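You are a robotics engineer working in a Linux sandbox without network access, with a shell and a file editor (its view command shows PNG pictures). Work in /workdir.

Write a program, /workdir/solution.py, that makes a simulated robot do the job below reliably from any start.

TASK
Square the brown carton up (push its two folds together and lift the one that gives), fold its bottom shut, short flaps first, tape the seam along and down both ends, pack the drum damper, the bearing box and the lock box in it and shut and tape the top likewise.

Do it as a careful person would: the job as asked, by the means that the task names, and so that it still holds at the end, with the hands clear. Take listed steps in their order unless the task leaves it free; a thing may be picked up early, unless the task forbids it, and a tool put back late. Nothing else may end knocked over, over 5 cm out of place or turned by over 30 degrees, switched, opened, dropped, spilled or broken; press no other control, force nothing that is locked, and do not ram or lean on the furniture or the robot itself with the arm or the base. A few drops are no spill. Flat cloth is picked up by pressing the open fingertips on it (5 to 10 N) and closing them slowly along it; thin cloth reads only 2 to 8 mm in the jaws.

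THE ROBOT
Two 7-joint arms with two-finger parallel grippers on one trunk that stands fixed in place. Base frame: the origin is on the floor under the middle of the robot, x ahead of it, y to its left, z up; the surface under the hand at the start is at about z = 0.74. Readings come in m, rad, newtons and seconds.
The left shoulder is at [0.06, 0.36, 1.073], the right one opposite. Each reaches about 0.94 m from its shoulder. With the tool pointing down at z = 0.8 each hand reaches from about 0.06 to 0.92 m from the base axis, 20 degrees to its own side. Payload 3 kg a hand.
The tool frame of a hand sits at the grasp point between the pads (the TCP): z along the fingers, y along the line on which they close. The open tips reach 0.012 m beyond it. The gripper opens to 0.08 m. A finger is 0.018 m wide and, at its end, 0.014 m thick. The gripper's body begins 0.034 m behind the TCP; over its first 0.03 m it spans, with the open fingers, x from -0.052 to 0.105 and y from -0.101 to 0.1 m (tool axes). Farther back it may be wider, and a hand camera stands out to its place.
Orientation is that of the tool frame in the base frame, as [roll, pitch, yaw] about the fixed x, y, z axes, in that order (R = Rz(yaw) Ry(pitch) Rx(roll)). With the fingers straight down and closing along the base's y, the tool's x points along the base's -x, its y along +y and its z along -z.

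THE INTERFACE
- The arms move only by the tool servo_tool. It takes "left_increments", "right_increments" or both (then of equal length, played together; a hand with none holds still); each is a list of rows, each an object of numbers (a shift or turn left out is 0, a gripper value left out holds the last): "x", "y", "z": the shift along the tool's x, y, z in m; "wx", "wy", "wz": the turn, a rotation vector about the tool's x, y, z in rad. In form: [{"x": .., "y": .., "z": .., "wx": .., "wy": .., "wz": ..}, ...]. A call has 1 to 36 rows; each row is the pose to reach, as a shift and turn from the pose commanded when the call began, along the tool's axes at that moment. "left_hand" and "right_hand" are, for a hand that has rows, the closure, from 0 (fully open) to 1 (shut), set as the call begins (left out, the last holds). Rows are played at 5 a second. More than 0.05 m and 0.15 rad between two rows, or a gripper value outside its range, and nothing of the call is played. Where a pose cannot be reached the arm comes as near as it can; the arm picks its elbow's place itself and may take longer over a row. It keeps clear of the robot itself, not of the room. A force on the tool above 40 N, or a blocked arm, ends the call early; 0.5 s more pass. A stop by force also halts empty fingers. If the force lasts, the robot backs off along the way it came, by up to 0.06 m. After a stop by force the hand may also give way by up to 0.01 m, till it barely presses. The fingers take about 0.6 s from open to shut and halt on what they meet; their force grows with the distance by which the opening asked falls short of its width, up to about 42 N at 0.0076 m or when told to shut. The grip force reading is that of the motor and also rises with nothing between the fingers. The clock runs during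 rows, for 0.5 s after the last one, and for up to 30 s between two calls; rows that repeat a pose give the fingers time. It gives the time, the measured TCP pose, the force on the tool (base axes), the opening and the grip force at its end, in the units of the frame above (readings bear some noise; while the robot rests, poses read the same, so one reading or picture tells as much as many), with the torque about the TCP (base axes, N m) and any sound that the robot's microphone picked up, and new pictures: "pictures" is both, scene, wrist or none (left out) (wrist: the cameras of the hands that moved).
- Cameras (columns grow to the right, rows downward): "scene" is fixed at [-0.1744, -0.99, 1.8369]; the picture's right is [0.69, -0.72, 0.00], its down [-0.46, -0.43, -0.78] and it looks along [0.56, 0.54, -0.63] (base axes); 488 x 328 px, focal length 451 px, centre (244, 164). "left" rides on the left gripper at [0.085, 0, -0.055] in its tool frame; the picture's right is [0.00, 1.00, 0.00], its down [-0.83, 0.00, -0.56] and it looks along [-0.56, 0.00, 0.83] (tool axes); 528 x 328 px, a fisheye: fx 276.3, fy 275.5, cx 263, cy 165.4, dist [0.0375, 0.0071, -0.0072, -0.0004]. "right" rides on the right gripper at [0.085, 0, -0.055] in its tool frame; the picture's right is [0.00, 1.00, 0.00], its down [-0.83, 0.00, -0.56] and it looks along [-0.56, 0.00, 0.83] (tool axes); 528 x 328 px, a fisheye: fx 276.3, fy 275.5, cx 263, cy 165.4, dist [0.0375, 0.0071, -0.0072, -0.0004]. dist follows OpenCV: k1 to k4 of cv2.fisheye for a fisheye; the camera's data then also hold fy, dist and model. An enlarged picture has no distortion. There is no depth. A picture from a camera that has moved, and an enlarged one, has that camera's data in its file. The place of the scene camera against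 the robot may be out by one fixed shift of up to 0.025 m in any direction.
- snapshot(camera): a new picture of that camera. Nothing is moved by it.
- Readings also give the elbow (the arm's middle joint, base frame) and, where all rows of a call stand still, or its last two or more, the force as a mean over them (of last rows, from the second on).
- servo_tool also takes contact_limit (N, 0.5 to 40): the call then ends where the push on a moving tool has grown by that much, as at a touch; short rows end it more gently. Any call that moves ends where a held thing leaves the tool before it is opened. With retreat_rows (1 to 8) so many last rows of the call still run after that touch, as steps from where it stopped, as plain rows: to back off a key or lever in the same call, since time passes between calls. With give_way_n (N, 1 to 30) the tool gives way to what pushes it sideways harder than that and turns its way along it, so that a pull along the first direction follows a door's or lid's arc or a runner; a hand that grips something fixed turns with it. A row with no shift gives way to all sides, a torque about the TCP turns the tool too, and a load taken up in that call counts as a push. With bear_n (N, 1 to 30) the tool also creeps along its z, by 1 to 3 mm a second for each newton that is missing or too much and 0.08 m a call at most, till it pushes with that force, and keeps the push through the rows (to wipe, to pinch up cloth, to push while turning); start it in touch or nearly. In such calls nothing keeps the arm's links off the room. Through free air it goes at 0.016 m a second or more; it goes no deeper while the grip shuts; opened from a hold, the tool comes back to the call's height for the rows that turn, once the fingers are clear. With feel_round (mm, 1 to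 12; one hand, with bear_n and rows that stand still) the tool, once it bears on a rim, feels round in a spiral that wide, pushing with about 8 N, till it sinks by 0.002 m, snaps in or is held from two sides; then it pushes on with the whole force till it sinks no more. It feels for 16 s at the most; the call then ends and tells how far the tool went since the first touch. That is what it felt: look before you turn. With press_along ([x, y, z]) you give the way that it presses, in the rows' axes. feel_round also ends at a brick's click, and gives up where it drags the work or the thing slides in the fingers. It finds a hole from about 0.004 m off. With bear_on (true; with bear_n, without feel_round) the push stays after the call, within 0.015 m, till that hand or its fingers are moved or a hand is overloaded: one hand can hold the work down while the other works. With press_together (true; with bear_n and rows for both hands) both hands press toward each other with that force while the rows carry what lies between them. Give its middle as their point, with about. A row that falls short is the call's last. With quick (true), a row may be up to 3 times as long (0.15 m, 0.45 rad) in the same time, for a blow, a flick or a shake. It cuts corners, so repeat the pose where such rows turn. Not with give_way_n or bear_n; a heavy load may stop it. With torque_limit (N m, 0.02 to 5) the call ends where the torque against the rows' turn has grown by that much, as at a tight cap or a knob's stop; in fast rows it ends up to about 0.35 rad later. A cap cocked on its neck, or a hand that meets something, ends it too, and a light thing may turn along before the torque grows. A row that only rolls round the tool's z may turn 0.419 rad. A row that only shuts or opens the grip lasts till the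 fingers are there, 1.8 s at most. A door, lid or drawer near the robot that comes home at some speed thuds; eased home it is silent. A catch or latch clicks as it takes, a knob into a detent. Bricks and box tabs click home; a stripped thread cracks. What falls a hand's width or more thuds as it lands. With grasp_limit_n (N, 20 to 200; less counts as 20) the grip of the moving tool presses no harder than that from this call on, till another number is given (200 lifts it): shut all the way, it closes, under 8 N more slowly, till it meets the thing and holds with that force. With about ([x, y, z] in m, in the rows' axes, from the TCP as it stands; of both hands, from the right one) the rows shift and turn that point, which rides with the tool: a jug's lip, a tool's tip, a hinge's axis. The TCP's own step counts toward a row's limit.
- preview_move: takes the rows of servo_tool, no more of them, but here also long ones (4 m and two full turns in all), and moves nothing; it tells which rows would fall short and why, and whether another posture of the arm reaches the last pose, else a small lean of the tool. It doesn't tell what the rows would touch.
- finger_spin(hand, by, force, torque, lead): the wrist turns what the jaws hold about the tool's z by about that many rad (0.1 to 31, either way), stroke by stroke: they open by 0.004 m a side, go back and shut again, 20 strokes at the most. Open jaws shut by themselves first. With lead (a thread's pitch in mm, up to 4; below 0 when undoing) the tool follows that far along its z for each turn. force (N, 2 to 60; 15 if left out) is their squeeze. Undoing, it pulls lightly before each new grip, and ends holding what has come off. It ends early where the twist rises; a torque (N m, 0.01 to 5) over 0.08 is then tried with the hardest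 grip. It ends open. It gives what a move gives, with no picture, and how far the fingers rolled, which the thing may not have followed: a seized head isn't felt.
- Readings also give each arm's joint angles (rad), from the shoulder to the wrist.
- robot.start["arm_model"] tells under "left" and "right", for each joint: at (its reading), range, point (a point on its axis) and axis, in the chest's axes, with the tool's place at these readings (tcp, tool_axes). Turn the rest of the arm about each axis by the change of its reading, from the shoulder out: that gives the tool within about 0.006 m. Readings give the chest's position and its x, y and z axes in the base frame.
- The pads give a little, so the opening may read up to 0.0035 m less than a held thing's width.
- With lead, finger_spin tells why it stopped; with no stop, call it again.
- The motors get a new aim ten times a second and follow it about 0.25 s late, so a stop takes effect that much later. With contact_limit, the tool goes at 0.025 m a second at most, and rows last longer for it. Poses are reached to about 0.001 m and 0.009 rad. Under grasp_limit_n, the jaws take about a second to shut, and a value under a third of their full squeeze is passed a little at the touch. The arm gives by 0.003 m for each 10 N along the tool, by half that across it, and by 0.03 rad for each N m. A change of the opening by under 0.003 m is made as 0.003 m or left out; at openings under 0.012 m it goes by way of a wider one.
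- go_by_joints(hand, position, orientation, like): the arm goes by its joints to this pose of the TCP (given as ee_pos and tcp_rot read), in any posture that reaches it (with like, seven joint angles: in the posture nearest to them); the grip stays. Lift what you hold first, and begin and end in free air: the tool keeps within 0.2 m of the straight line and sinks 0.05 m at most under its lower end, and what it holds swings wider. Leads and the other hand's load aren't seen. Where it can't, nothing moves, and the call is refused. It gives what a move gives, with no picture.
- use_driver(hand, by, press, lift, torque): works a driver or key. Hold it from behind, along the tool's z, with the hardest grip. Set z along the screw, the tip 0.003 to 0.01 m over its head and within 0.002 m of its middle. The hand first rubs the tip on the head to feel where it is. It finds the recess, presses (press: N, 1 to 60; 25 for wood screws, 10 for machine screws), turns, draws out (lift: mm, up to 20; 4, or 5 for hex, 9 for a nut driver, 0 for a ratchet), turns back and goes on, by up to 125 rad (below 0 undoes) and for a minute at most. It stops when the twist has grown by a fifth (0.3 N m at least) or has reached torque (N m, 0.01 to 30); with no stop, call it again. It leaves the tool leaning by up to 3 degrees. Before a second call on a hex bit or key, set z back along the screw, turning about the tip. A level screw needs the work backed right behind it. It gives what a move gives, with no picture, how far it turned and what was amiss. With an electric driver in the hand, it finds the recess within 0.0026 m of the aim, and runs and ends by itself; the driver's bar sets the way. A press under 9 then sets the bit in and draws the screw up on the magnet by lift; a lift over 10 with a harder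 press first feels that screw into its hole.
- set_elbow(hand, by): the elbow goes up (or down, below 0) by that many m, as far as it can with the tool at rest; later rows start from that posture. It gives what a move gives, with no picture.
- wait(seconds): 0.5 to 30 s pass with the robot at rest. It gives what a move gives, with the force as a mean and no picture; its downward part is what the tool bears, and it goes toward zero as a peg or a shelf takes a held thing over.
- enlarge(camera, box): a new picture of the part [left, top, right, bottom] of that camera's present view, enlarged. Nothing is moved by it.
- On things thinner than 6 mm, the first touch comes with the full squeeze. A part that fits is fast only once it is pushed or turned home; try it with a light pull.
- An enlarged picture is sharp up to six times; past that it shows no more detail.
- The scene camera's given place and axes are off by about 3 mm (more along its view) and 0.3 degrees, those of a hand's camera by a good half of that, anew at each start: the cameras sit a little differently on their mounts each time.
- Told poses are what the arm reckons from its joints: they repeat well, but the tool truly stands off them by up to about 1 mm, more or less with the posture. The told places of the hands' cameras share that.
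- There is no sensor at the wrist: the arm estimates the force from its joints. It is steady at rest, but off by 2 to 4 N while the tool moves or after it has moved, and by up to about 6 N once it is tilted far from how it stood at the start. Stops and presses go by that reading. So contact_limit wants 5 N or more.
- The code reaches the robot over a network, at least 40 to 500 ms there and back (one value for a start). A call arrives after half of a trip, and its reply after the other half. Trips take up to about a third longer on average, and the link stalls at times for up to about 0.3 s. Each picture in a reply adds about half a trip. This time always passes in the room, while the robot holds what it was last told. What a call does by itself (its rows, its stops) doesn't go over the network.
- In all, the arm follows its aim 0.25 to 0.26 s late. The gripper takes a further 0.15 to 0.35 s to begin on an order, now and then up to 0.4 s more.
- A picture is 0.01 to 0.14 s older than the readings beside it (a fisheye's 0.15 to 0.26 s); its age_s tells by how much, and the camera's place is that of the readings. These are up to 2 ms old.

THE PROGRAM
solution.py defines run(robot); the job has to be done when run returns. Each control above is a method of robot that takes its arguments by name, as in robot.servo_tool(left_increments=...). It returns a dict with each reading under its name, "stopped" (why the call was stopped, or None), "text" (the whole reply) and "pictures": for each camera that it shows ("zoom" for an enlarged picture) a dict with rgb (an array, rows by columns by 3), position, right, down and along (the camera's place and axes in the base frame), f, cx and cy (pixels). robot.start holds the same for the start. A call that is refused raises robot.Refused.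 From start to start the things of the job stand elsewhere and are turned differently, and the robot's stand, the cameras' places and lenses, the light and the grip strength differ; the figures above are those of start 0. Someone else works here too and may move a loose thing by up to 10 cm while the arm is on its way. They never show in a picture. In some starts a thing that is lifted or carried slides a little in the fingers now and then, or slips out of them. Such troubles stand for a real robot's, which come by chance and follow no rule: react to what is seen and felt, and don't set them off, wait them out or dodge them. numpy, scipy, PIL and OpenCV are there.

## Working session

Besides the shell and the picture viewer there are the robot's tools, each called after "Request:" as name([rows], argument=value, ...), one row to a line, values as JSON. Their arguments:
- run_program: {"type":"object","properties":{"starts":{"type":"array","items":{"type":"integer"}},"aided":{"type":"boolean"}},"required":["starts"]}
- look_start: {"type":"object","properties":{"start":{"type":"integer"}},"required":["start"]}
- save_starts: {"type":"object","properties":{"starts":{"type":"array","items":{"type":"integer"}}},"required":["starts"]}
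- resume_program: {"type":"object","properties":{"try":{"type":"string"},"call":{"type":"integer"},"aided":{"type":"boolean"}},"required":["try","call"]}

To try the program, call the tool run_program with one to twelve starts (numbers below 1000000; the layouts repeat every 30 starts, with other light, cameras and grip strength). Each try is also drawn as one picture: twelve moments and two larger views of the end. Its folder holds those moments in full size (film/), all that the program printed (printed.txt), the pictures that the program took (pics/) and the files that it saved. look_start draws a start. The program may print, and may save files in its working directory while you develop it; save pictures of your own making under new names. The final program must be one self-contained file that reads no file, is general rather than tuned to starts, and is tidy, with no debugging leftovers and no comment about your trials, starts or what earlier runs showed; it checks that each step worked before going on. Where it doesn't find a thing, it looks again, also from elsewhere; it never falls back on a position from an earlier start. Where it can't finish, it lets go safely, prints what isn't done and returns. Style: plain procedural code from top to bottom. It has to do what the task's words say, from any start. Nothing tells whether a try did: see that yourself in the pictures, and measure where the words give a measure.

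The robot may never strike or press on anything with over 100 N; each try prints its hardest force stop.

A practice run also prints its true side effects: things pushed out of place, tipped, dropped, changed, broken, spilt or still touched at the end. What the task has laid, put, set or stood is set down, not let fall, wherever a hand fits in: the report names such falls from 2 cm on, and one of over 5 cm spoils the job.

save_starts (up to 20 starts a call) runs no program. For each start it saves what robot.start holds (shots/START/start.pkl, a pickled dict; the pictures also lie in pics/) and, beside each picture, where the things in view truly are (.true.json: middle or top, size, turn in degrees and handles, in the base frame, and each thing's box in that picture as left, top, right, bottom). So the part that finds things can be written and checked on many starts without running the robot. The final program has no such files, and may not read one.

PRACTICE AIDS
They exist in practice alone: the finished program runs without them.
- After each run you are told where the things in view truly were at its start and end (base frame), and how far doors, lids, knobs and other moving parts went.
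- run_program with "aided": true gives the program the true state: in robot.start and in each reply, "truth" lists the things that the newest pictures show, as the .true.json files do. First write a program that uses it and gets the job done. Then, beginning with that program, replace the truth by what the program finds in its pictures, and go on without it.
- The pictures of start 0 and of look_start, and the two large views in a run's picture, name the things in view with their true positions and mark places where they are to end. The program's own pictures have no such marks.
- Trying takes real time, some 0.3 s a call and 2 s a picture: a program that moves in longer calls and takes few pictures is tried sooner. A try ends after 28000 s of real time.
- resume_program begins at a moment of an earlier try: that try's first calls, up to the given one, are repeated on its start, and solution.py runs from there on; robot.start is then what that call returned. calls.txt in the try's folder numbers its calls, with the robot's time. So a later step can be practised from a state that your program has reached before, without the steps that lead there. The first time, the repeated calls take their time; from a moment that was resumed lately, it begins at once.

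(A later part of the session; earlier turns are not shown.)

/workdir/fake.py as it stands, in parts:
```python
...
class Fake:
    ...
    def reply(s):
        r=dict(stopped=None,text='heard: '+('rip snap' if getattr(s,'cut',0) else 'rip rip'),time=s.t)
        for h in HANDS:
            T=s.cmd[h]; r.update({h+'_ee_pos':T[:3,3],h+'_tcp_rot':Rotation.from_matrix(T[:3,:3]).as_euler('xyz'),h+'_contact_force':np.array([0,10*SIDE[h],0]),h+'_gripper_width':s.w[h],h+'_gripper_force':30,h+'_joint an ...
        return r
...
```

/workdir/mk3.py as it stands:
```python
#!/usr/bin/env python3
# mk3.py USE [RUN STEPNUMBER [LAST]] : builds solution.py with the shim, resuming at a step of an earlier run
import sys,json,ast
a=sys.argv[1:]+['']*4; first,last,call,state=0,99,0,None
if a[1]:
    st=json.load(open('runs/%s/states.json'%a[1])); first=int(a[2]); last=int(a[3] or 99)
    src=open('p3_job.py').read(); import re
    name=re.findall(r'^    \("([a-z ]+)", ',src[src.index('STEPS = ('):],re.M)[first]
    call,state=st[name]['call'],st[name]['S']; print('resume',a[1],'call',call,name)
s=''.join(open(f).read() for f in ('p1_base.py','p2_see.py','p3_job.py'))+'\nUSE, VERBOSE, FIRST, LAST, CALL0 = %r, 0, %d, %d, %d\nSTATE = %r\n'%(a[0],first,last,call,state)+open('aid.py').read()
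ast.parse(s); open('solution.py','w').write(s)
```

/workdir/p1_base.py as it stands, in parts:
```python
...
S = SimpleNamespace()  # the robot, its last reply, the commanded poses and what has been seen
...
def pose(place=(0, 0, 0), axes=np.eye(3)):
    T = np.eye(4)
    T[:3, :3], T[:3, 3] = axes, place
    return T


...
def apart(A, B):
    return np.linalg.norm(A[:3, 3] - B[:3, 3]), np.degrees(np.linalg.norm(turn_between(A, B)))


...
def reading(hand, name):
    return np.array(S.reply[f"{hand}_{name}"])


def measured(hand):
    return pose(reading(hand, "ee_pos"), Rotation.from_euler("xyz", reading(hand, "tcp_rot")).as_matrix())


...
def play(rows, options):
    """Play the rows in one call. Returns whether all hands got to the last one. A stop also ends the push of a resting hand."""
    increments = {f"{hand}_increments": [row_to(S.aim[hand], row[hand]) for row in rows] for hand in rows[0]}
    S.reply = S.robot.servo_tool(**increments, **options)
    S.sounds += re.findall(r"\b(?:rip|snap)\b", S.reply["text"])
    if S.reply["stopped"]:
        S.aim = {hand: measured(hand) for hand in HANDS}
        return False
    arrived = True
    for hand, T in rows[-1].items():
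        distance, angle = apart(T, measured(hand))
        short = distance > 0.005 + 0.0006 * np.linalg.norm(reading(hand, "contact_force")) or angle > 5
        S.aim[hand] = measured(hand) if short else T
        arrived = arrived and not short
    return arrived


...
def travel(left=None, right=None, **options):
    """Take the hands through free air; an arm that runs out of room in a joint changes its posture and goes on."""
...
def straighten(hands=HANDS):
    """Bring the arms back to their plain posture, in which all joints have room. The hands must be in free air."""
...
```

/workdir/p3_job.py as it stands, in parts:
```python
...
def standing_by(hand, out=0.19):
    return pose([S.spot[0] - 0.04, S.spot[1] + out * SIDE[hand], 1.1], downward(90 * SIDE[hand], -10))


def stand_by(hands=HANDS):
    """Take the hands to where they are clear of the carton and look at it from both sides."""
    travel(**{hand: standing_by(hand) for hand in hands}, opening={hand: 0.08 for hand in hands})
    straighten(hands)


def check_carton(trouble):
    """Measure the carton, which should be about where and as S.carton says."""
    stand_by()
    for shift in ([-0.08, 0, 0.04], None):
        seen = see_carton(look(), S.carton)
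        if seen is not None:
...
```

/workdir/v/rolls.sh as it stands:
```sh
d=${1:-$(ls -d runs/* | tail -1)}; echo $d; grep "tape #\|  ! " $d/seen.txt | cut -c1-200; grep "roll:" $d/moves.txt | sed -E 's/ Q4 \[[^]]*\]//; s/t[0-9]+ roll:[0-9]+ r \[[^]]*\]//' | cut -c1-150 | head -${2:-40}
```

Request:
run_program(starts=[71,92,93,94,95,96,97,98], aided=true)

```text
start 71: the program ran to its end; ended at 751 s after 379 calls; force stops 0; side effects: drum damper was let fall 3 cm into its place; bearing box was let fall 4 cm into its place; picture: runs/071_start71/film.png
truly, at the start (base frame, m): brown carton middle [0.717, -0.159, 0.742], turned -111.0 degrees; drum damper middle [0.785, 0.017, 0.753], turned -6.0 degrees; brown carton inside top [0.675, -0.143, 0.818], turned -111.0 degrees; bearing box middle [0.704, 0.188, 0.752], turned -74.0 degrees; lock box middle [0.861, 0.111, 0.759], turned -16.0 degrees; brown carton back bottom flap middle [0.581, -0.268, 0.751], turned to 0.0 degrees (shut 90.0, open 0.0); brown carton right bottom flap middle [0.574, -0.298, 0.744], turned to -0.0 degrees (shut 90.0, open 0.0); brown carton back wall middle [0.664, -0.299, 0.751], turned to 178.0 degrees (shut 90.0, open 0.0); brown carton right wall middle [0.654, -0.328, 0.744], turned to 2.0 degrees (shut 90.0, open 0.0); brown carton front bottom flap middle [0.634, -0.128, 0.742], turned to 0.0 degrees (shut 90.0, open 0.0); brown carton back top flap middle [0.747, -0.331, 0.751], turned to 0.0 degrees (shut 90.0, open 0.0); brown carton right top flap middle [0.733, -0.357, 0.744], turned to -0.0 degrees (shut 90.0, open 0.0); brown carton left bottom flap middle [0.648, -0.101, 0.748], turned to 0.0 degrees (shut 90.0, open 0.0); brown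 carton left wall middle [0.728, -0.131, 0.748], turned to 2.0 degrees (shut 90.0, open 0.0); brown carton front top flap middle [0.8, -0.19, 0.742], turned to 0.0 degrees (shut 90.0, open 0.0); brown carton left top flap middle [0.807, -0.161, 0.748], turned to 0.0 degrees (shut 90.0, open 0.0)
truly, at the end (base frame, m): brown carton middle [0.654, 0.017, 0.792], turned 0.0 degrees; brown carton front top flap middle [0.654, -0.021, 0.843], turned to 90.2 degrees (shut 90.0, open 0.0); brown carton back top flap middle [0.655, -0.098, 0.843], turned to 90.0 degrees (shut 90.0, open 0.0); brown carton left top flap middle [0.586, -0.059, 0.839], turned to 89.9 degrees (shut 90.0, open 0.0); brown carton back wall middle [0.655, -0.136, 0.792], turned to 90.8 degrees (shut 90.0, open 0.0); brown carton right top flap middle [0.723, -0.06, 0.839], turned to 89.9 degrees (shut 90.0, open 0.0); brown carton left wall middle [0.548, -0.06, 0.792], turned to 89.2 degrees (shut 90.0, open 0.0)
truly, parts that move: brown carton back bottom flap turns from 90 (shut) to 0 (open) degrees: 0 at the start, -0.2 to 90.3 on the way, 90 at the end; brown carton right bottom flap turns from 90 (shut) to 0 (open) degrees: -0 at the start, -0 to 118.2 on the way, 89.7 at the end; brown carton back wall turns from 90 (shut) to 0 (open) degrees: 178 at the start, 45 to 178 on the way, 90.8 at the end; brown carton right wall turns from 90 (shut) to 0 (open) degrees: 2 at the start, 2 to 135 on the way, 89.2 at the end; brown carton front bottom flap turns from 90 (shut) to 0 (open) degrees: 0 at the start, 0 to 90.3 on the way, 90 at the end; brown carton back top flap turns from 90 (shut) to 0 (open) degrees: 0 at the start, -126.6 to 90.3 on the way, 90 at the end; brown carton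 right top flap turns from 90 (shut) to 0 (open) degrees: -0 at the start, -0 to 90 on the way, 89.9 at the end; brown carton left bottom flap turns from 90 (shut) to 0 (open) degrees: 0 at the start, 0 to 119.5 on the way, 89.7 at the end
The carton is packed and taped at the bottom and the top.

start 92: the program ran to its end; ended at 716 s after 362 calls; force stops 0; side effects: drum damper was let fall 2 cm into its place; bearing box was let fall 3 cm into its place; picture: runs/071_start92/film.png
truly, at the start (base frame, m): brown carton middle [0.671, -0.129, 0.742], turned -80.0 degrees; drum damper middle [0.714, 0.029, 0.753], turned 2.0 degrees; brown carton inside top [0.627, -0.137, 0.818], turned -80.0 degrees; bearing box middle [0.663, 0.214, 0.752], turned -69.0 degrees; lock box middle [0.836, 0.125, 0.759], turned -9.0 degrees; brown carton back bottom flap middle [0.61, -0.293, 0.751], turned to 0.0 degrees (shut 90.0, open 0.0); brown carton right bottom flap middle [0.62, -0.322, 0.744], turned to -0.0 degrees (shut 90.0, open 0.0); brown carton back wall middle [0.698, -0.277, 0.751], turned to 178.0 degrees (shut 90.0, open 0.0); brown carton front bottom flap middle [0.583, -0.145, 0.742], turned to 0.0 degrees (shut 90.0, open 0.0); brown carton right wall middle [0.703, -0.307, 0.744], turned to 2.0 degrees (shut 90.0, open 0.0); brown carton left bottom flap middle [0.582, -0.115, 0.748], turned to 0.0 degrees (shut 90.0, open 0.0); brown carton left wall middle [0.665, -0.1, 0.748], turned to 2.0 degrees (shut 90.0, open 0.0); brown carton back top flap middle [0.785, -0.261, 0.751], turned to 0.0 degrees (shut 90.0, open 0.0); brown carton right top flap middle [0.787, -0.291, 0.744], turned to -0.0 degrees (shut 90.0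, open 0.0); brown carton front top flap middle [0.758, -0.113, 0.742], turned to 0.0 degrees (shut 90.0, open 0.0); brown carton left top flap middle [0.749, -0.084, 0.748], turned to 0.0 degrees (shut 90.0, open 0.0)
truly, at the end (base frame, m): brown carton middle [0.663, -0.001, 0.792], turned -2.0 degrees; brown carton front top flap middle [0.662, -0.039, 0.843], turned to 90.2 degrees (shut 90.0, open 0.0); brown carton back top flap middle [0.665, -0.117, 0.843], turned to 90.0 degrees (shut 90.0, open 0.0); brown carton left top flap middle [0.595, -0.074, 0.839], turned to 89.9 degrees (shut 90.0, open 0.0); brown carton back wall middle [0.663, -0.155, 0.792], turned to 92.5 degrees (shut 90.0, open 0.0); brown carton right top flap middle [0.732, -0.082, 0.839], turned to 89.9 degrees (shut 90.0, open 0.0); brown carton left wall middle [0.556, -0.074, 0.792], turned to 87.5 degrees (shut 90.0, open 0.0); brown carton right wall middle [0.77, -0.082, 0.792], turned to 87.5 degrees (shut 90.0, open 0.0)
truly, parts that move: brown carton back bottom flap turns from 90 (shut) to 0 (open) degrees: 0 at the start, -0.1 to 90 on the way, 90 at the end; brown carton right bottom flap turns from 90 (shut) to 0 (open) degrees: -0 at the start, -0 to 117.4 on the way, 89.7 at the end; brown carton back wall turns from 90 (shut) to 0 (open) degrees: 178 at the start, 45 to 178 on the way, 92.5 at the end; brown carton front bottom flap turns from 90 (shut) to 0 (open) degrees: 0 at the start, 0 to 90.3 on the way, 90 at the end; brown carton right wall turns from 90 (shut) to 0 (open) degrees: 2 at the start, 2 to 135 on the way, 87.5 at the end; brown carton left bottom flap turns from 90 (shut) to 0 (open) degrees: 0 at the start, 0 to 118.5 on the way, 89.7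 at the end; brown carton left wall turns from 90 (shut) to 0 (open) degrees: 2 at the start, 2 to 135 on the way, 87.5 at the end; brown carton back top flap turns from 90 (shut) to 0 (open) degrees: 0 at the start, -132.6 to 90.3 on the way, 90 at the end
The carton is packed and taped at the bottom and the top.

start 93: the program ran to its end; ended at 791 s after 361 calls; force stops 0; side effects: drum damper was let fall 2 cm into its place; bearing box was let fall 3 cm into its place; lock box was let fall 2 cm into its place; picture: runs/071_start93/film.png
truly, at the start (base frame, m): brown carton middle [0.672, -0.144, 0.742], turned -85.0 degrees; drum damper middle [0.797, 0.063, 0.753], turned 2.0 degrees; brown carton inside top [0.627, -0.149, 0.818], turned -85.0 degrees; bearing box middle [0.716, 0.177, 0.752], turned -51.0 degrees; lock box middle [0.905, 0.147, 0.759], turned -16.0 degrees; brown carton back bottom flap middle [0.598, -0.302, 0.751], turned to 0.0 degrees (shut 90.0, open 0.0); brown carton back wall middle [0.686, -0.294, 0.751], turned to 178.0 degrees (shut 90.0, open 0.0); brown carton back top flap middle [0.774, -0.285, 0.751], turned to 0.0 degrees (shut 90.0, open 0.0); brown carton front bottom flap middle [0.583, -0.153, 0.742], turned to 0.0 degrees (shut 90.0, open 0.0); brown carton left bottom flap middle [0.585, -0.122, 0.748], turned to 0.0 degrees (shut 90.0, open 0.0); brown carton left wall middle [0.669, -0.114, 0.748], turned to 2.0 degrees (shut 90.0, open 0.0); brown carton front top flap middle [0.76, -0.136, 0.742], turned to 0.0 degrees (shut 90.0, open 0.0); brown carton left top flap middle [0.754, -0.106, 0.748], turned to 0.0 degrees (shut 90.0, open 0.0); red tape gun middle [0.836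, -0.54, 0.769], turned 24.0 degrees
truly, at the end (base frame, m): brown carton middle [0.675, -0.003, 0.792], turned -2.0 degrees; brown carton front top flap middle [0.674, -0.041, 0.843], turned to 90.2 degrees (shut 90.0, open 0.0); brown carton back top flap middle [0.677, -0.119, 0.843], turned to 90.0 degrees (shut 90.0, open 0.0); brown carton left top flap middle [0.607, -0.076, 0.839], turned to 89.9 degrees (shut 90.0, open 0.0); brown carton back wall middle [0.676, -0.157, 0.792], turned to 92.4 degrees (shut 90.0, open 0.0); brown carton right top flap middle [0.744, -0.084, 0.839], turned to 89.9 degrees (shut 90.0, open 0.0); brown carton left wall middle [0.569, -0.077, 0.792], turned to 87.6 degrees (shut 90.0, open 0.0); brown carton right wall middle [0.782, -0.083, 0.792], turned to 87.6 degrees (shut 90.0, open 0.0); brown carton front bottom flap middle [0.674, -0.041, 0.742], turned to 90.0 degrees (shut 90.0, open 0.0)
truly, parts that move: brown carton back bottom flap turns from 90 (shut) to 0 (open) degrees: 0 at the start, -1.2 to 90.1 on the way, 90 at the end; brown carton back wall turns from 90 (shut) to 0 (open) degrees: 178 at the start, 45 to 178 on the way, 92.4 at the end; brown carton back top flap turns from 90 (shut) to 0 (open) degrees: 0 at the start, -130.9 to 90.3 on the way, 90 at the end; brown carton front bottom flap turns from 90 (shut) to 0 (open) degrees: 0 at the start, 0 to 90.3 on the way, 90 at the end; brown carton left bottom flap turns from 90 (shut) to 0 (open) degrees: 0 at the start, 0 to 112.3 on the way, 89.7 at the end; brown carton left wall turns from 90 (shut) to 0 (open) degrees: 2 at the start, 2 to 135 on the way, 87.6 at the end; brown carton front top flap turns from 90 (shut) to 0 (open) degrees: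 0 at the start, -132.2 to 90.3 on the way, 90.2 at the end; brown carton left top flap turns from 90 (shut) to 0 (open) degrees: 0 at the start, -0.1 to 90 on the way, 89.9 at the end
The carton is packed and taped at the bottom and the top.

start 94: the program ran to its end; ended at 923 s after 371 calls; force stops 0; side effects: drum damper was let fall 3 cm into its place; bearing box was let fall 4 cm into its place; picture: runs/071_start94/film.png
truly, at the start (base frame, m): brown carton middle [0.695, -0.17, 0.742], turned -105.0 degrees; drum damper middle [0.747, 0.044, 0.753], turned -24.0 degrees; brown carton inside top [0.652, -0.158, 0.818], turned -105.0 degrees; bearing box middle [0.67, 0.167, 0.752], turned -118.0 degrees; lock box middle [0.835, 0.206, 0.759], turned -10.0 degrees; brown carton back bottom flap middle [0.572, -0.292, 0.751], turned to 0.0 degrees (shut 90.0, open 0.0); brown carton right bottom flap middle [0.568, -0.323, 0.744], turned to -0.0 degrees (shut 90.0, open 0.0); brown carton back wall middle [0.658, -0.315, 0.751], turned to 178.0 degrees (shut 90.0, open 0.0); brown carton front bottom flap middle [0.609, -0.147, 0.742], turned to 0.0 degrees (shut 90.0, open 0.0); brown carton right wall middle [0.65, -0.344, 0.744], turned to 2.0 degrees (shut 90.0, open 0.0); brown carton left bottom flap middle [0.621, -0.119, 0.748], turned to 0.0 degrees (shut 90.0, open 0.0); brown carton left wall middle [0.703, -0.14, 0.748], turned to 2.0 degrees (shut 90.0, open 0.0); brown carton back top flap middle [0.744, -0.337, 0.751], turned to 0.0 degrees (shut 90.0, open 0.0); brown carton right top flap middle [0.732, -0.365, 0.744], turned to -0.0 degrees (shut 90.0, open 0.0); brown carton front top flap middle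 [0.781, -0.192, 0.742], turned to 0.0 degrees (shut 90.0, open 0.0); brown carton left top flap middle [0.785, -0.162, 0.748], turned to 0.0 degrees (shut 90.0, open 0.0)
truly, at the end (base frame, m): brown carton middle [0.662, -0.002, 0.792], turned -5.0 degrees; brown carton front top flap middle [0.659, -0.04, 0.843], turned to 90.2 degrees (shut 90.0, open 0.0); brown carton back top flap middle [0.659, -0.117, 0.843], turned to 89.9 degrees (shut 90.0, open 0.0); brown carton left top flap middle [0.591, -0.071, 0.839], turned to 89.9 degrees (shut 90.0, open 0.0); brown carton back wall middle [0.656, -0.155, 0.792], turned to 92.5 degrees (shut 90.0, open 0.0); brown carton right top flap middle [0.727, -0.086, 0.839], turned to 89.9 degrees (shut 90.0, open 0.0); brown carton left wall middle [0.553, -0.069, 0.792], turned to 87.5 degrees (shut 90.0, open 0.0); brown carton right wall middle [0.766, -0.087, 0.792], turned to 87.5 degrees (shut 90.0, open 0.0)
truly, parts that move: brown carton back bottom flap turns from 90 (shut) to 0 (open) degrees: 0 at the start, -0.2 to 90.3 on the way, 90 at the end; brown carton right bottom flap turns from 90 (shut) to 0 (open) degrees: -0 at the start, -0 to 117.8 on the way, 89.7 at the end; brown carton back wall turns from 90 (shut) to 0 (open) degrees: 178 at the start, 45 to 178 on the way, 92.5 at the end; brown carton front bottom flap turns from 90 (shut) to 0 (open) degrees: 0 at the start, 0 to 90.3 on the way, 90 at the end; brown carton right wall turns from 90 (shut) to 0 (open) degrees: 2 at the start, 2 to 135 on the way, 87.5 at the end; brown carton left bottom flap turns from 90 (shut) to 0 (open) degrees: 0 at the start, 0 to 119.2 on the way, 89.7 at the end; brown carton left wall turns from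 90 (shut) to 0 (open) degrees: 2 at the start, 2 to 135 on the way, 87.5 at the end; brown carton back top flap turns from 90 (shut) to 0 (open) degrees: 0 at the start, -127.9 to 90.3 on the way, 89.9 at the end
The carton is packed and taped at the bottom and the top.

start 95: the program ran to its end; ended at 770 s after 381 calls; force stops 0; side effects: drum damper was let fall 2 cm into its place; bearing box was let fall 3 cm into its place; picture: runs/071_start95/film.png
truly, at the start (base frame, m): brown carton middle [0.701, -0.161, 0.742], turned -85.0 degrees; drum damper middle [0.727, 0.02, 0.753], turned -15.0 degrees; brown carton inside top [0.656, -0.165, 0.818], turned -85.0 degrees; bearing box middle [0.594, 0.164, 0.752], turned -100.0 degrees; lock box middle [0.716, 0.246, 0.759], turned 17.0 degrees; brown carton back bottom flap middle [0.625, -0.318, 0.751], turned to 0.0 degrees (shut 90.0, open 0.0); brown carton back wall middle [0.714, -0.311, 0.751], turned to 178.0 degrees (shut 90.0, open 0.0); brown carton front bottom flap middle [0.612, -0.169, 0.742], turned to 0.0 degrees (shut 90.0, open 0.0); brown carton left bottom flap middle [0.614, -0.139, 0.748], turned to 0.0 degrees (shut 90.0, open 0.0); brown carton back top flap middle [0.802, -0.303, 0.751], turned to 0.0 degrees (shut 90.0, open 0.0); brown carton left wall middle [0.698, -0.131, 0.748], turned to 2.0 degrees (shut 90.0, open 0.0); red tape gun middle [0.769, -0.51, 0.769], turned 25.0 degrees; brown carton front top flap middle [0.789, -0.154, 0.742], turned to 0.0 degrees (shut 90.0, open 0.0); brown carton left top flap middle [0.783, -0.124, 0.748], turned to 0.0 degrees (shut 90.0, open 0.0)
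truly, at the end (base frame, m): brown carton middle [0.657, -0.005, 0.792], turned -1.0 degrees; brown carton back top flap middle [0.66, -0.121, 0.843], turned to 90.0 degrees (shut 90.0, open 0.0); brown carton front top flap middle [0.657, -0.044, 0.843], turned to 90.2 degrees (shut 90.0, open 0.0); brown carton left top flap middle [0.59, -0.08, 0.839], turned to 89.9 degrees (shut 90.0, open 0.0); brown carton back wall middle [0.659, -0.159, 0.792], turned to 91.7 degrees (shut 90.0, open 0.0); brown carton right top flap middle [0.727, -0.084, 0.839], turned to 89.9 degrees (shut 90.0, open 0.0); brown carton left wall middle [0.552, -0.081, 0.792], turned to 88.3 degrees (shut 90.0, open 0.0); brown carton right wall middle [0.765, -0.084, 0.792], turned to 88.3 degrees (shut 90.0, open 0.0); red tape gun middle [0.77, -0.507, 0.769], turned 27.0 degrees
truly, parts that move: brown carton back bottom flap turns from 90 (shut) to 0 (open) degrees: 0 at the start, -0.1 to 90.3 on the way, 90 at the end; brown carton back wall turns from 90 (shut) to 0 (open) degrees: 178 at the start, 45 to 178 on the way, 91.7 at the end; brown carton front bottom flap turns from 90 (shut) to 0 (open) degrees: 0 at the start, 0 to 90.3 on the way, 90 at the end; brown carton left bottom flap turns from 90 (shut) to 0 (open) degrees: 0 at the start, 0 to 117.9 on the way, 89.7 at the end; brown carton back top flap turns from 90 (shut) to 0 (open) degrees: 0 at the start, -131.7 to 90.3 on the way, 90 at the end; brown carton left wall turns from 90 (shut) to 0 (open) degrees: 2 at the start, 2 to 135 on the way, 88.3 at the end; brown carton front top flap turns from 90 (shut) to 0 (open) degrees: 0 at the start, -129.8 to 90.3 on the way, 90.2 at the end; brown carton left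 top flap turns from 90 (shut) to 0 (open) degrees: 0 at the start, 0 to 90 on the way, 89.9 at the end
The carton is packed and taped at the bottom and the top.

start 96: the program ran to its end; ended at 730 s after 365 calls; force stops 0; side effects: drum damper was let fall 3 cm into its place; bearing box was let fall 3 cm into its place; picture: runs/071_start96/film.png
truly, at the start (base frame, m): brown carton middle [0.693, -0.172, 0.742], turned -63.0 degrees; drum damper middle [0.761, 0.06, 0.753], turned -41.0 degrees; brown carton inside top [0.653, -0.192, 0.818], turned -63.0 degrees; bearing box middle [0.61, 0.147, 0.752], turned -84.0 degrees; lock box middle [0.791, 0.186, 0.759], turned -11.0 degrees; brown carton back bottom flap middle [0.68, -0.346, 0.751], turned to 0.0 degrees (shut 90.0, open 0.0); brown carton front bottom flap middle [0.613, -0.212, 0.742], turned to 0.0 degrees (shut 90.0, open 0.0); brown carton left bottom flap middle [0.603, -0.183, 0.748], turned to 0.0 degrees (shut 90.0, open 0.0); brown carton back wall middle [0.759, -0.306, 0.751], turned to 178.0 degrees (shut 90.0, open 0.0); brown carton left wall middle [0.679, -0.145, 0.748], turned to 2.0 degrees (shut 90.0, open 0.0)
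truly, at the end (base frame, m): brown carton middle [0.659, 0.004, 0.792], turned -1.0 degrees; brown carton front top flap middle [0.658, -0.034, 0.843], turned to 90.2 degrees (shut 90.0, open 0.0); brown carton back top flap middle [0.664, -0.111, 0.843], turned to 90.0 degrees (shut 90.0, open 0.0); brown carton left top flap middle [0.592, -0.071, 0.839], turned to 89.9 degrees (shut 90.0, open 0.0); brown carton back wall middle [0.664, -0.15, 0.792], turned to 92.5 degrees (shut 90.0, open 0.0); brown carton right top flap middle [0.73, -0.075, 0.839], turned to 89.9 degrees (shut 90.0, open 0.0); brown carton left wall middle [0.554, -0.072, 0.792], turned to 87.5 degrees (shut 90.0, open 0.0); brown carton right wall middle [0.768, -0.074, 0.792], turned to 87.5 degrees (shut 90.0, open 0.0); red tape gun middle [0.77, -0.501, 0.769], turned 7.0 degrees
truly, parts that move: brown carton back bottom flap turns from 90 (shut) to 0 (open) degrees: 0 at the start, -0.3 to 90.2 on the way, 90 at the end; brown carton front bottom flap turns from 90 (shut) to 0 (open) degrees: 0 at the start, 0 to 90.3 on the way, 90 at the end; brown carton left bottom flap turns from 90 (shut) to 0 (open) degrees: 0 at the start, 0 to 117.3 on the way, 89.7 at the end; brown carton back wall turns from 90 (shut) to 0 (open) degrees: 178 at the start, 45 to 178 on the way, 92.5 at the end; brown carton left wall turns from 90 (shut) to 0 (open) degrees: 2 at the start, 2 to 135 on the way, 87.5 at the end; brown carton back top flap turns from 90 (shut) to 0 (open) degrees: 0 at the start, -133.4 to 90.3 on the way, 90 at the end; brown carton left top flap turns from 90 (shut) to 0 (open) degrees: 0 at the start, 0 to 90 on the way, 89.9 at the end; brown carton front top flap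 turns from 90 (shut) to 0 (open) degrees: 0 at the start, -129.3 to 90.3 on the way, 90.2 at the end
The carton is packed and taped at the bottom and the top.

start 97: the program ran to its end; ended at 851 s after 380 calls; force stops 0; side effects: bearing box was let fall 3 cm into its place; picture: runs/071_start97/film.png
truly, at the start (base frame, m): brown carton middle [0.699, -0.174, 0.742], turned -110.0 degrees; drum damper middle [0.707, 0.069, 0.753], turned -24.0 degrees; brown carton inside top [0.657, -0.159, 0.818], turned -110.0 degrees; bearing box middle [0.623, 0.185, 0.752], turned -77.0 degrees; lock box middle [0.796, 0.164, 0.759], turned -8.0 degrees; brown carton back bottom flap middle [0.565, -0.285, 0.751], turned to 0.0 degrees (shut 90.0, open 0.0); brown carton back wall middle [0.648, -0.315, 0.751], turned to 178.0 degrees (shut 90.0, open 0.0); brown carton back top flap middle [0.732, -0.345, 0.751], turned to 0.0 degrees (shut 90.0, open 0.0); brown carton front bottom flap middle [0.616, -0.144, 0.742], turned to 0.0 degrees (shut 90.0, open 0.0); brown carton left bottom flap middle [0.63, -0.117, 0.748], turned to 0.0 degrees (shut 90.0, open 0.0); brown carton left wall middle [0.71, -0.146, 0.748], turned to 2.0 degrees (shut 90.0, open 0.0); brown carton front top flap middle [0.783, -0.205, 0.742], turned to 0.0 degrees (shut 90.0, open 0.0); brown carton left top flap middle [0.789, -0.175, 0.748], turned to 0.0 degrees (shut 90.0, open 0.0)
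truly, at the end (base frame, m): brown carton middle [0.656, 0.004, 0.792], turned -1.0 degrees; brown carton front top flap middle [0.655, -0.035, 0.843], turned to 90.2 degrees (shut 90.0, open 0.0); brown carton back top flap middle [0.659, -0.112, 0.843], turned to 89.9 degrees (shut 90.0, open 0.0); brown carton left top flap middle [0.588, -0.071, 0.839], turned to 89.8 degrees (shut 90.0, open 0.0); brown carton back wall middle [0.658, -0.15, 0.792], turned to 92.1 degrees (shut 90.0, open 0.0); brown carton right top flap middle [0.725, -0.076, 0.839], turned to 89.8 degrees (shut 90.0, open 0.0); brown carton left wall middle [0.55, -0.071, 0.792], turned to 87.9 degrees (shut 90.0, open 0.0)
truly, parts that move: brown carton back bottom flap turns from 90 (shut) to 0 (open) degrees: 0 at the start, 0 to 90.1 on the way, 90 at the end; brown carton back wall turns from 90 (shut) to 0 (open) degrees: 178 at the start, 45.9 to 178 on the way, 92.1 at the end; brown carton back top flap turns from 90 (shut) to 0 (open) degrees: 0 at the start, -128.6 to 90.3 on the way, 89.9 at the end; brown carton front bottom flap turns from 90 (shut) to 0 (open) degrees: 0 at the start, 0 to 90.3 on the way, 90 at the end; brown carton left bottom flap turns from 90 (shut) to 0 (open) degrees: 0 at the start, 0 to 118.1 on the way, 89.7 at the end; brown carton left wall turns from 90 (shut) to 0 (open) degrees: 2 at the start, 2 to 134.1 on the way, 87.9 at the end; brown carton front top flap turns from 90 (shut) to 0 (open) degrees: 0 at the start, -130.9 to 90.3 on the way, 90.2 at the end; brown carton left top flap turns from 90 (shut) to 0 (open) degrees: 0 at the start, 0 to 90 on the way, 89.8 at the end
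The carton is packed and taped at the bottom and the top.

start 98: the program ran to its end; ended at 911 s after 429 calls; force stops 0; side effects: bearing box was let fall 3 cm into its place; picture: runs/071_start98/film.png
truly, at the start (base frame, m): brown carton middle [0.707, -0.172, 0.742], turned -88.0 degrees; drum damper middle [0.737, 0.04, 0.753], turned -4.0 degrees; brown carton inside top [0.663, -0.173, 0.818], turned -88.0 degrees; bearing box middle [0.603, 0.171, 0.752], turned -49.0 degrees; lock box middle [0.724, 0.192, 0.759], turned -20.0 degrees; brown carton back bottom flap middle [0.623, -0.325, 0.751], turned to 0.0 degrees (shut 90.0, open 0.0); brown carton front bottom flap middle [0.618, -0.175, 0.742], turned to 0.0 degrees (shut 90.0, open 0.0); brown carton left bottom flap middle [0.622, -0.145, 0.748], turned to 0.0 degrees (shut 90.0, open 0.0); brown carton back wall middle [0.712, -0.322, 0.751], turned to 178.0 degrees (shut 90.0, open 0.0); brown carton left wall middle [0.706, -0.142, 0.748], turned to 2.0 degrees (shut 90.0, open 0.0); brown carton back top flap middle [0.8, -0.319, 0.751], turned to 0.0 degrees (shut 90.0, open 0.0); brown carton left top flap middle [0.791, -0.14, 0.748], turned to 0.0 degrees (shut 90.0, open 0.0); brown carton front top flap middle [0.796, -0.17, 0.742], turned to 0.0 degrees (shut 90.0, open 0.0)
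truly, at the end (base frame, m): brown carton middle [0.657, -0.003, 0.792], turned -2.0 degrees; brown carton back top flap middle [0.658, -0.118, 0.843], turned to 89.9 degrees (shut 90.0, open 0.0); brown carton front top flap middle [0.655, -0.041, 0.843], turned to 90.2 degrees (shut 90.0, open 0.0); brown carton left top flap middle [0.588, -0.075, 0.839], turned to 89.9 degrees (shut 90.0, open 0.0); brown carton back wall middle [0.657, -0.156, 0.792], turned to 92.5 degrees (shut 90.0, open 0.0); brown carton right top flap middle [0.725, -0.084, 0.839], turned to 89.9 degrees (shut 90.0, open 0.0); brown carton left wall middle [0.55, -0.075, 0.792], turned to 87.5 degrees (shut 90.0, open 0.0); brown carton right wall middle [0.763, -0.084, 0.792], turned to 87.5 degrees (shut 90.0, open 0.0)
truly, parts that move: brown carton back bottom flap turns from 90 (shut) to 0 (open) degrees: 0 at the start, -0.4 to 90.3 on the way, 90 at the end; brown carton front bottom flap turns from 90 (shut) to 0 (open) degrees: 0 at the start, 0 to 90.3 on the way, 90 at the end; brown carton left bottom flap turns from 90 (shut) to 0 (open) degrees: 0 at the start, 0 to 117.2 on the way, 89.7 at the end; brown carton back wall turns from 90 (shut) to 0 (open) degrees: 178 at the start, 45 to 178 on the way, 92.5 at the end; brown carton left wall turns from 90 (shut) to 0 (open) degrees: 2 at the start, 2 to 135 on the way, 87.5 at the end; brown carton back top flap turns from 90 (shut) to 0 (open) degrees: 0 at the start, -131.7 to 90.2 on the way, 89.9 at the end; brown carton left top flap turns from 90 (shut) to 0 (open) degrees: 0 at the start, 0 to 90 on the way, 89.9 at the end; brown carton front top flap turns from 90 (shut) to 0 (open) degrees: 0 at the start,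 -130.1 to 90.3 on the way, 90.2 at the end
Taping the bottom anew: a hand was held up (it fell short).
The carton is packed and taped at the bottom and the top.
```

```bash
cd /workdir; grep -h "tape #" runs/071*/seen.txt; for d in runs/071*; do echo "-- $d $(grep -h ingrip $d/seen.txt | awk '{print $NF}' | sort -n | tail -1)"; grep "  ! " $d/seen.txt | cut -c1-230; done
```

```text
   tape #196 True ###############............. ###############............. 
   tape #379 True ##########################.. ##########################.. 
   tape #184 True .###############............ ##############.............. 
   tape #362 True ############################ #########################... 
   tape #185 True ###############............. ################............ 
   tape #361 True ##########################.. ############################ 
   tape #195 True .##############............. ###############............. 
   tape #371 True ##########################.. ##########################.. 
   tape #188 True ###############............. ################............ 
   tape #381 True ##########################.. ############################ 
   tape #185 True .###############............ ##############.............. 
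   tape #365 True ###########################. #########################... 
   tape #198 True .###############............ ###############............. 
   tape #380 True ###########################. ##########################.. 
   tape #248 True #################........... ###############............. 
   tape #429 True .########################### ##########################.. 
-- runs/071_start71 20
-- runs/071_start92 37
-- runs/071_start93 34
-- runs/071_start94 43
  ! #104 ['bring_gun:1264', 'tape_seam:1375'] stopped in row 8 (right hand): the held thing left the tool; the commanded pose is now the measured one
-- runs/071_start95 33
-- runs/071_start96 42
-- runs/071_start97 40
-- runs/071_start98 30
  ! #140 short [('right', [0.7799, -0.0773, 1.1093], [0.0075, 0.6295])] []
```

```bash
cd /workdir && v/rolls.sh runs/071_start98 12; for s in 92 94 96; do v/rolls.sh runs/071_start$s 8 | tail -8; echo; done
```

```text
runs/071_start98
  ! #140 short [('right', [0.7799, -0.0773, 1.1093], [0.0075, 0.6295])] []
   tape #248 True #################........... ###############............. 
   tape #429 True .########################### ##########################.. 
#130  F[1.0, 0.2, -9.5] w0.0218 aim [116.0, -50.5] lag [1.6, 2.9] L11
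#131  F[2.3, 1.1, -9.5] w0.0218 aim [113.0, -50.5] lag [2.9, 2.3] L11 heard: rip
#132  F[2.6, 0.3, -12.0] w0.0221 aim [110.0, -40.5] lag [4.2, 2.9] L12 heard: rip
#133  F[3.6, -0.4, -12.2] w0.0224 aim [107.0, -10.0] lag [3.6, 3.8] L11 heard: rip
#134  F[-2.5, -0.9, -10.8] w0.0218 aim [112.0, 8.0] lag [-2.3, 2.9] L11
#135  F[-3.0, 0.0, -9.9] w0.0218 aim [99.0, 19.0] lag [-1.9, 2.6] L11
#136  F[-2.0, -0.5, -10.1] w0.0218 aim [99.0, 11.5] lag [-1.6, 3.2] L11
#137  F[-1.5, -0.6, -7.4] w0.0218 aim [99.0, 11.5] lag [-1.7, 4.0] L10
#138  F[-1.8, -0.9, -3.2] w0.0218 aim [99.0, 11.5] lag [-1.7, 5.1] L10 heard: rip
#139  F[-1.6, -0.7, -3.4] w0.0218 aim [99.0, 11.5] lag [-1.8, 5.7] L10
#140  F[-1.2, -0.3, -1.6] w0.0218 aim [99.0, 11.5] lag [-2.6, 6.4] L10
#192  F[0.3, -1.0, -9.7] w0.0218 aim [116.0, -50.5] lag [1.9, -0.7] L10
#128  F[3.0, -2.8, -0.9] w0.0220 aim [116.0, -50.5] lag [0.1, -0.7] L12
#129  F[6.3, -2.2, -1.3] w0.0220 aim [113.0, -50.5] lag [4.6, -0.6] L12
#130  F[8.9, -3.5, -1.9] w0.0220 aim [110.0, -40.5] lag [7.7, -0.7] L12 heard: rip
#131  F[7.8, -1.8, -2.5] w0.0220 aim [107.0, -10.0] lag [8.7, 0.1] L12 heard: rip, rip
#132  F[2.2, -2.2, -0.6] w0.0220 aim [112.0, 8.0] lag [0.2, -0.9] L12
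#133  F[1.1, -4.3, -1.4] w0.0220 aim [99.0, 19.0] lag [0.3, -0.8] L12
#134  F[1.5, -3.8, 1.8] w0.0220 aim [99.0, 11.5] lag [0.3, 0.0] L11 heard: rip
#135  F[2.1, -4.0, 5.0] w0.0220 aim [99.0, 11.5] lag [0.3, 1.1] L11

#140  F[4.3, 1.8, -5.6] w0.0220 aim [116.0, -50.5] lag [2.0, 0.0] L16
#141  F[5.9, 1.1, -7.0] w0.0220 aim [113.0, -50.5] lag [4.7, -0.0] L16
#142  F[6.3, 2.1, -7.3] w0.0220 aim [110.0, -40.5] lag [6.7, -0.4] L16 heard: rip
#143  F[6.7, 3.3, -5.5] w0.0220 aim [107.0, -10.0] lag [8.6, 1.0] L17 heard: rip, rip
#144  F[2.1, 1.7, -5.0] w0.0220 aim [112.0, 8.0] lag [-0.4, -0.2] L16 heard: rip
#145  F[1.9, 2.7, -5.6] w0.0220 aim [99.0, 19.0] lag [0.2, -0.5] L16
#146  F[2.7, 2.9, -2.5] w0.0220 aim [99.0, 11.5] lag [0.3, 0.9] L16
#147  F[3.4, 2.5, 1.2] w0.0220 aim [99.0, 11.5] lag [0.1, 1.8] L16

#128  F[0.5, -0.6, -3.2] w0.0218 aim [116.0, -50.5] lag [2.1, -1.1] L12
#129  F[3.3, -1.3, -4.0] w0.0218 aim [113.0, -50.5] lag [5.5, 0.0] L12 heard: rip
#130  F[3.8, 0.5, -4.8] w0.0218 aim [110.0, -40.5] lag [7.5, -0.3] L13 heard: rip
#131  F[3.5, -0.8, -3.1] w0.0220 aim [107.0, -10.0] lag [8.5, 1.1] L12 heard: rip
#132  F[-3.5, -0.2, -3.0] w0.0218 aim [112.0, 8.0] lag [-0.7, -0.3] L11 heard: rip
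#133  F[-3.4, -1.1, -3.2] w0.0218 aim [99.0, 19.0] lag [0.2, -0.2] L11
#134  F[-3.5, -0.5, -3.1] w0.0218 aim [99.0, 11.5] lag [-0.2, -0.5] L11
#135  F[-3.2, -0.9, 0.9] w0.0218 aim [99.0, 11.5] lag [0.4, 0.6] L11
```

```bash
cd /workdir && for s in 71 92 93 94 95 96 97 98; do echo -n "$s: "; grep " stand_by" runs/071_start$s/moves.txt | python3 -c "
import sys,re
out=[]
for l in sys.stdin:
    m=re.findall(r'([lr]) \[([-\d.]+), ([-\d.]+), ([-\d.]+)\]',l)
    if len(m)==2: out.append('%d/%d'%tuple(round((float(a[3])-1.1)*1000) for a in m))
print(*out)"; done; sed -n '/^#11[0-9] /p;/^#12[0-9] /p' runs/071_start98/moves.txt | cut -c1-140
```

```text
71: -1/0 -2/0 -2/0 -2/0 -1/1 -2/1 -2/1 -2/1 -2/1 -2/1 -3/1 -2/0
92: -1/0 -1/0 0/0 0/0 0/-1 0/-2 -1/0 -1/-2 -1/-1 -1/-1 0/-1 0/-1
93: -1/-1 -1/-1 0/0 0/-1 -1/-1 -1/0 0/0 0/0 0/0 -1/0 -1/-1 -1/-1
94: 0/-1 0/0 0/-1 0/-1 -3/-1 -2/0 -3/0 -3/-1 -3/0 -2/0 -3/-1 -3/-1
95: 0/0 0/1 0/0 0/0 0/0 0/-1 0/-1 0/0 0/-1 0/-1 0/-1 -1/-1
96: 0/-1 -1/0 1/0 1/0 0/-1 0/-1 -1/0 -1/-1 0/-1 0/-1 0/-1 0/-1
97: 0/0 0/0 0/0 0/0 0/0 0/0 0/1 -1/1 -1/1 -1/0 -1/0 0/1
98: -1/0 0/1 0/0 0/0 0/-1 0/0 1/0 0/0 -1/-1 0/0 0/0 0/0 0/0
#110 t237 bear_down:1046 l [0.5847, -0.0798, 0.9333] F[-1.0, -0.0, 11.0] w0.0510
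#111 t239 fold_long_flaps:1067 r [0.707, -0.2542, 1.074] F[-3.0, -0.0, -4.0] w0.0640
#112 t244 find_gun:1164 r [0.6638, -0.5307, 0.9671] F[-2.0, 0.0, -1.0] w0.0800
#113 t246 straighten:263 r [0.6646, -0.5302, 0.9668] F[-2.0, 1.0, -1.0] w0.0800 Q4 [-0.26, 0.35, -0.01, 1.87, 0.0, 0.92, -0.09]
#116 t251 grip_gun:1181 r [0.7253, -0.5592, 0.8095] F[-1.0, -1.0, 1.0] w0.0480
#117 t253 grip_gun:1182 r [0.7256, -0.5588, 0.7711] F[-3.0, 1.0, 2.0] w0.0480
#118 t255 set_jaws:222 r [0.7252, -0.5586, 0.7707] F[-1.0, -0.0, 2.0] w0.0220
#119 t263 bring_gun:1264 r [0.8084, -0.0766, 0.9827] F[-2.0, 0.0, -8.0] w0.0218
#121 t265 bring_gun:1264 r [0.8082, -0.0768, 0.9828] F[-2.0, 0.0, -8.0] w0.0218
#125 t268 bring_gun:1264 r [0.7963, -0.0773, 1.0563] F[-0.0, 0.0, -10.0] w0.0218
#129 t272 tape_seam:1380 l [0.5848, -0.0797, 0.9331] F[-1.0, 0.0, 11.0] w0.0513
```

```bash
cd /workdir && grep -h " short \[" runs/0[5-7]*/seen.txt | cut -c1-330 | head -12; echo; grep -h "  ! " runs/0[5-7]*/seen.txt | grep -v " short \[" | sed -E 's/.*\] //; s/[0-9]+(\.[0-9]+)?/N/g' | cut -c1-150 | sort | uniq -c | sort -rn | head
```

```text
   carton #51 [0.6569, -0.0987] yaw -1.1 shear 0.21 long [0.0, 0.0] dz -0.0015 tip 0.1 short [0.0, 0.1] other [0.1, 0.0, 0.0, -0.0] | SEEN [0.6589, -0.0979] yaw -1.2 shear 0.20 long [0.0, 0.0]
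   carton #62 [0.644, -0.079] yaw -0.5 shear -0.02 long [0.0, 0.0] dz -0.0002 tip 0.0 short [0.0, 0.1] other [0.1, 0.1, 0.0, -0.0] | SEEN [0.6464, -0.0774] yaw -1.0 shear -0.02 long [0.0, 2.0]
   carton #71 [0.643, -0.0768] yaw -0.5 shear 0.01 long [0.0, 0.0] dz -0.0002 tip 0.0 short [65.3, 63.5] other [1.1, 0.0, 0.0, -0.0] | SEEN [0.6445, -0.0753] yaw -1.0 shear 0.00 long [1.0, 3.0]
   carton #81 [0.653, -0.078] yaw 0.0 shear 0.01 long [0.0, -0.0] dz -0.0002 tip 0.0 short [65.2, 63.4] other [1.1, 0.1, 0.0, -0.0] | SEEN [0.6556, -0.0772] yaw 0.0 shear 0.01 long [0.0, -1.0]
   carton #155 [0.6532, -0.08] yaw 1.1 shear 0.03 long [90.0, 90.0] dz -0.0002 tip 0.0 short [89.9, 89.9] other [1.3, 1.4, -0.0, -0.0] | SEEN [0.6556, -0.081] yaw 1.0 shear 0.04 long [82.0, 86.0]
   carton #170 [0.6504, -0.08] yaw -0.1 shear 0.03 long [90.0, 90.0] dz -0.0028 tip 1.7 short [89.9, 89.9] other [1.0, 1.3, 0.0, -0.0] | SEEN [0.6528, -0.0788] yaw 1.0 shear 0.04 long [90.0, 90.0]
   carton #181 [0.6535, -0.08] yaw -1.0 shear 0.03 long [90.0, 90.0] dz 0.0001 tip 0.2 short [89.9, None] other [1.0, 1.3, 0.2, 0.0] | SEEN [0.6556, -0.079] yaw 0.0 shear 0.01 long [90.0, 90.0]
   carton #190 [0.6532, -0.0823] yaw 0.1 shear -0.03 long [-69.0, -73.0] dz 0.0001 tip 0.1 short [0.2, 0.0] other [90.1, 90.0, 89.8, 89.8] | SEEN [0.6544, -0.0822] yaw 0.5 shear -0.01 long [-69.0, -72.0]
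   carton #205 [0.6535, -0.0818] yaw 0.2 shear -0.03 long [-69.0, -73.0] dz 0.0001 tip 0.0 short [0.2, 0.0] other [90.1, 90.0, 89.8, 89.8] | SEEN [0.6544, -0.0816] yaw 0.5 shear -0.01 long [-69.0, -73.0]
   carton #223 [0.6537, -0.082] yaw -0.0 shear -0.03 long [-69.0, -73.0] dz 0.0001 tip 0.0 short [0.2, 0.0] other [90.1, 90.0, 89.8, 89.8] | SEEN [0.6544, -0.0816] yaw 0.5 shear -0.01 long [-69.0, -73.0]
   carton #241 [0.6535, -0.082] yaw 0.1 shear -0.03 long [-69.0, -73.0] dz 0.0001 tip 0.0 short [0.2, 0.0] other [90.1, 90.0, 89.7, 89.7] | SEEN [0.655, -0.0816] yaw 0.5 shear -0.01 long [-69.0, -73.0]
   carton #318 [0.6585, -0.083] yaw -0.2 shear -0.03 long [90.0, 90.0] dz 0.0001 tip 0.0 short [89.9, 89.9] other [90.0, 90.0, 89.7, 89.7] | SEEN [0.659, -0.0826] yaw 0.5 shear -0.01 long [74.0, 78.0]

     10 stopped in row N (left hand): the held thing left the tool; the commanded pose is now the measured one
      6 stopped in row N (right hand): the held thing left the tool; the commanded pose is now the measured one
      2 ['right hand out of reach, approached as far as the arm can: row N (row N: the arm is stretched; short by N m and N rad)']
      2 ['left hand out of reach, approached as far as the arm can: row N (row N: the arm would meet the other arm; short by N m and N rad)'
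      1 stopped in row N (right hand): the force on the tool passed its limit at N N (the readings are from after the stop); the commanded pose is 
      1 stopped in row N (right hand): the force on the tool passed its limit at N N (the readings are from after the stop); the commanded pose is
      1 stopped in row N (right hand): the arm was blocked; the commanded pose is now the measured one
      1 stopped in row N (left hand): the force on the tool passed its limit at N N (the readings are from after the stop); the commanded pose is n
      1 ['left hand out of reach, approached as far as the arm can: row N (row N: the arm would meet the other arm; short by N m and N rad)']
      1 ['left hand out of reach, approached as far as the arm can: row N (row N: the arm would meet the other arm; short by N m and N rad
```

```bash
cd /workdir && grep -h "^  ! #[0-9]* short \[" runs/0[4-7]*/seen.txt | cut -c1-420 | head -8; echo; grep -h "out of reach" runs/*/moves.txt | sed -E 's/.*(left|right) hand out/\1 hand out/' | cut -c1-260 | sort | uniq | awk 'length>140' | head -5
```

```text
  ! #156 short [('left', [0.5658, 0.0018, 0.9773], [0.0062, 0.4336])] []
  ! #355 short [('left', [0.678, -0.0203, 0.8786], [0.0064, 0.5075])] []
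  ! #187 short [('left', [0.6593, 0.0164, 1.057], [0.0056, 0.3007])] []
  ! #197 short [('left', [0.5873, -0.0833, 0.9633], [0.0059, 0.5857])] []
  ! #140 short [('right', [0.7799, -0.0773, 1.1093], [0.0075, 0.6295])] []

left hand out of reach, approached as far as the arm can: row 3 (row 3: joint 5, 6 at its end (1 is at the shoulder); short by 0.017 m and 0.087 rad)
```

```bash
cd /workdir && python3 - <<'E'
s=open('p1_base.py').read()
old='''        short = distance > 0.005 + 0.0006 * np.linalg.norm(reading(hand, "contact_force")) or angle > 5
'''
new='''        allowed = 0.005 if f"{hand} hand out of reach" in S.reply["text"] else 0.012
        short = distance > allowed + 0.0006 * np.linalg.norm(reading(hand, "contact_force")) or angle > 5
'''
assert old in s
open('p1_base.py','w').write(s.replace(old,new))
s=open('p3_job.py').read()
old='''    """Take the hands to where they are clear of the carton and look at it from both sides."""
    travel(**{hand: standing_by(hand) for hand in hands}, opening={hand: 0.08 for hand in hands})
    straighten(hands)
'''
new='''    """Take the hands to where they are clear of the carton and look at it from both sides.

    After a stop under load the arm's aim may differ from S.aim; here, in free air, that shows and is taken out.
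    """
    travel(**{hand: standing_by(hand) for hand in hands}, opening={hand: 0.08 for hand in hands}, rest=1)
    straighten(hands)
    for hand in hands:
        if apart(S.aim[hand], measured(hand))[0] > 0.002:
            S.aim[hand] = pose(measured(hand)[:3, 3], S.aim[hand][:3, :3])
'''
assert old in s
open('p3_job.py','w').write(s.replace(old,new))
E
grep -h "out of reach" runs/0[4-7]*/moves.txt | sed -E 's/.*\] //; s/[0-9]+(\.[0-9]+)?/N/g' | grep -o "[a-z]* hand[s]* out of reach" | sort | uniq -c
python3 mk3.py all
```

```text
     10 left hand out of reach
      2 right hand out of reach
```

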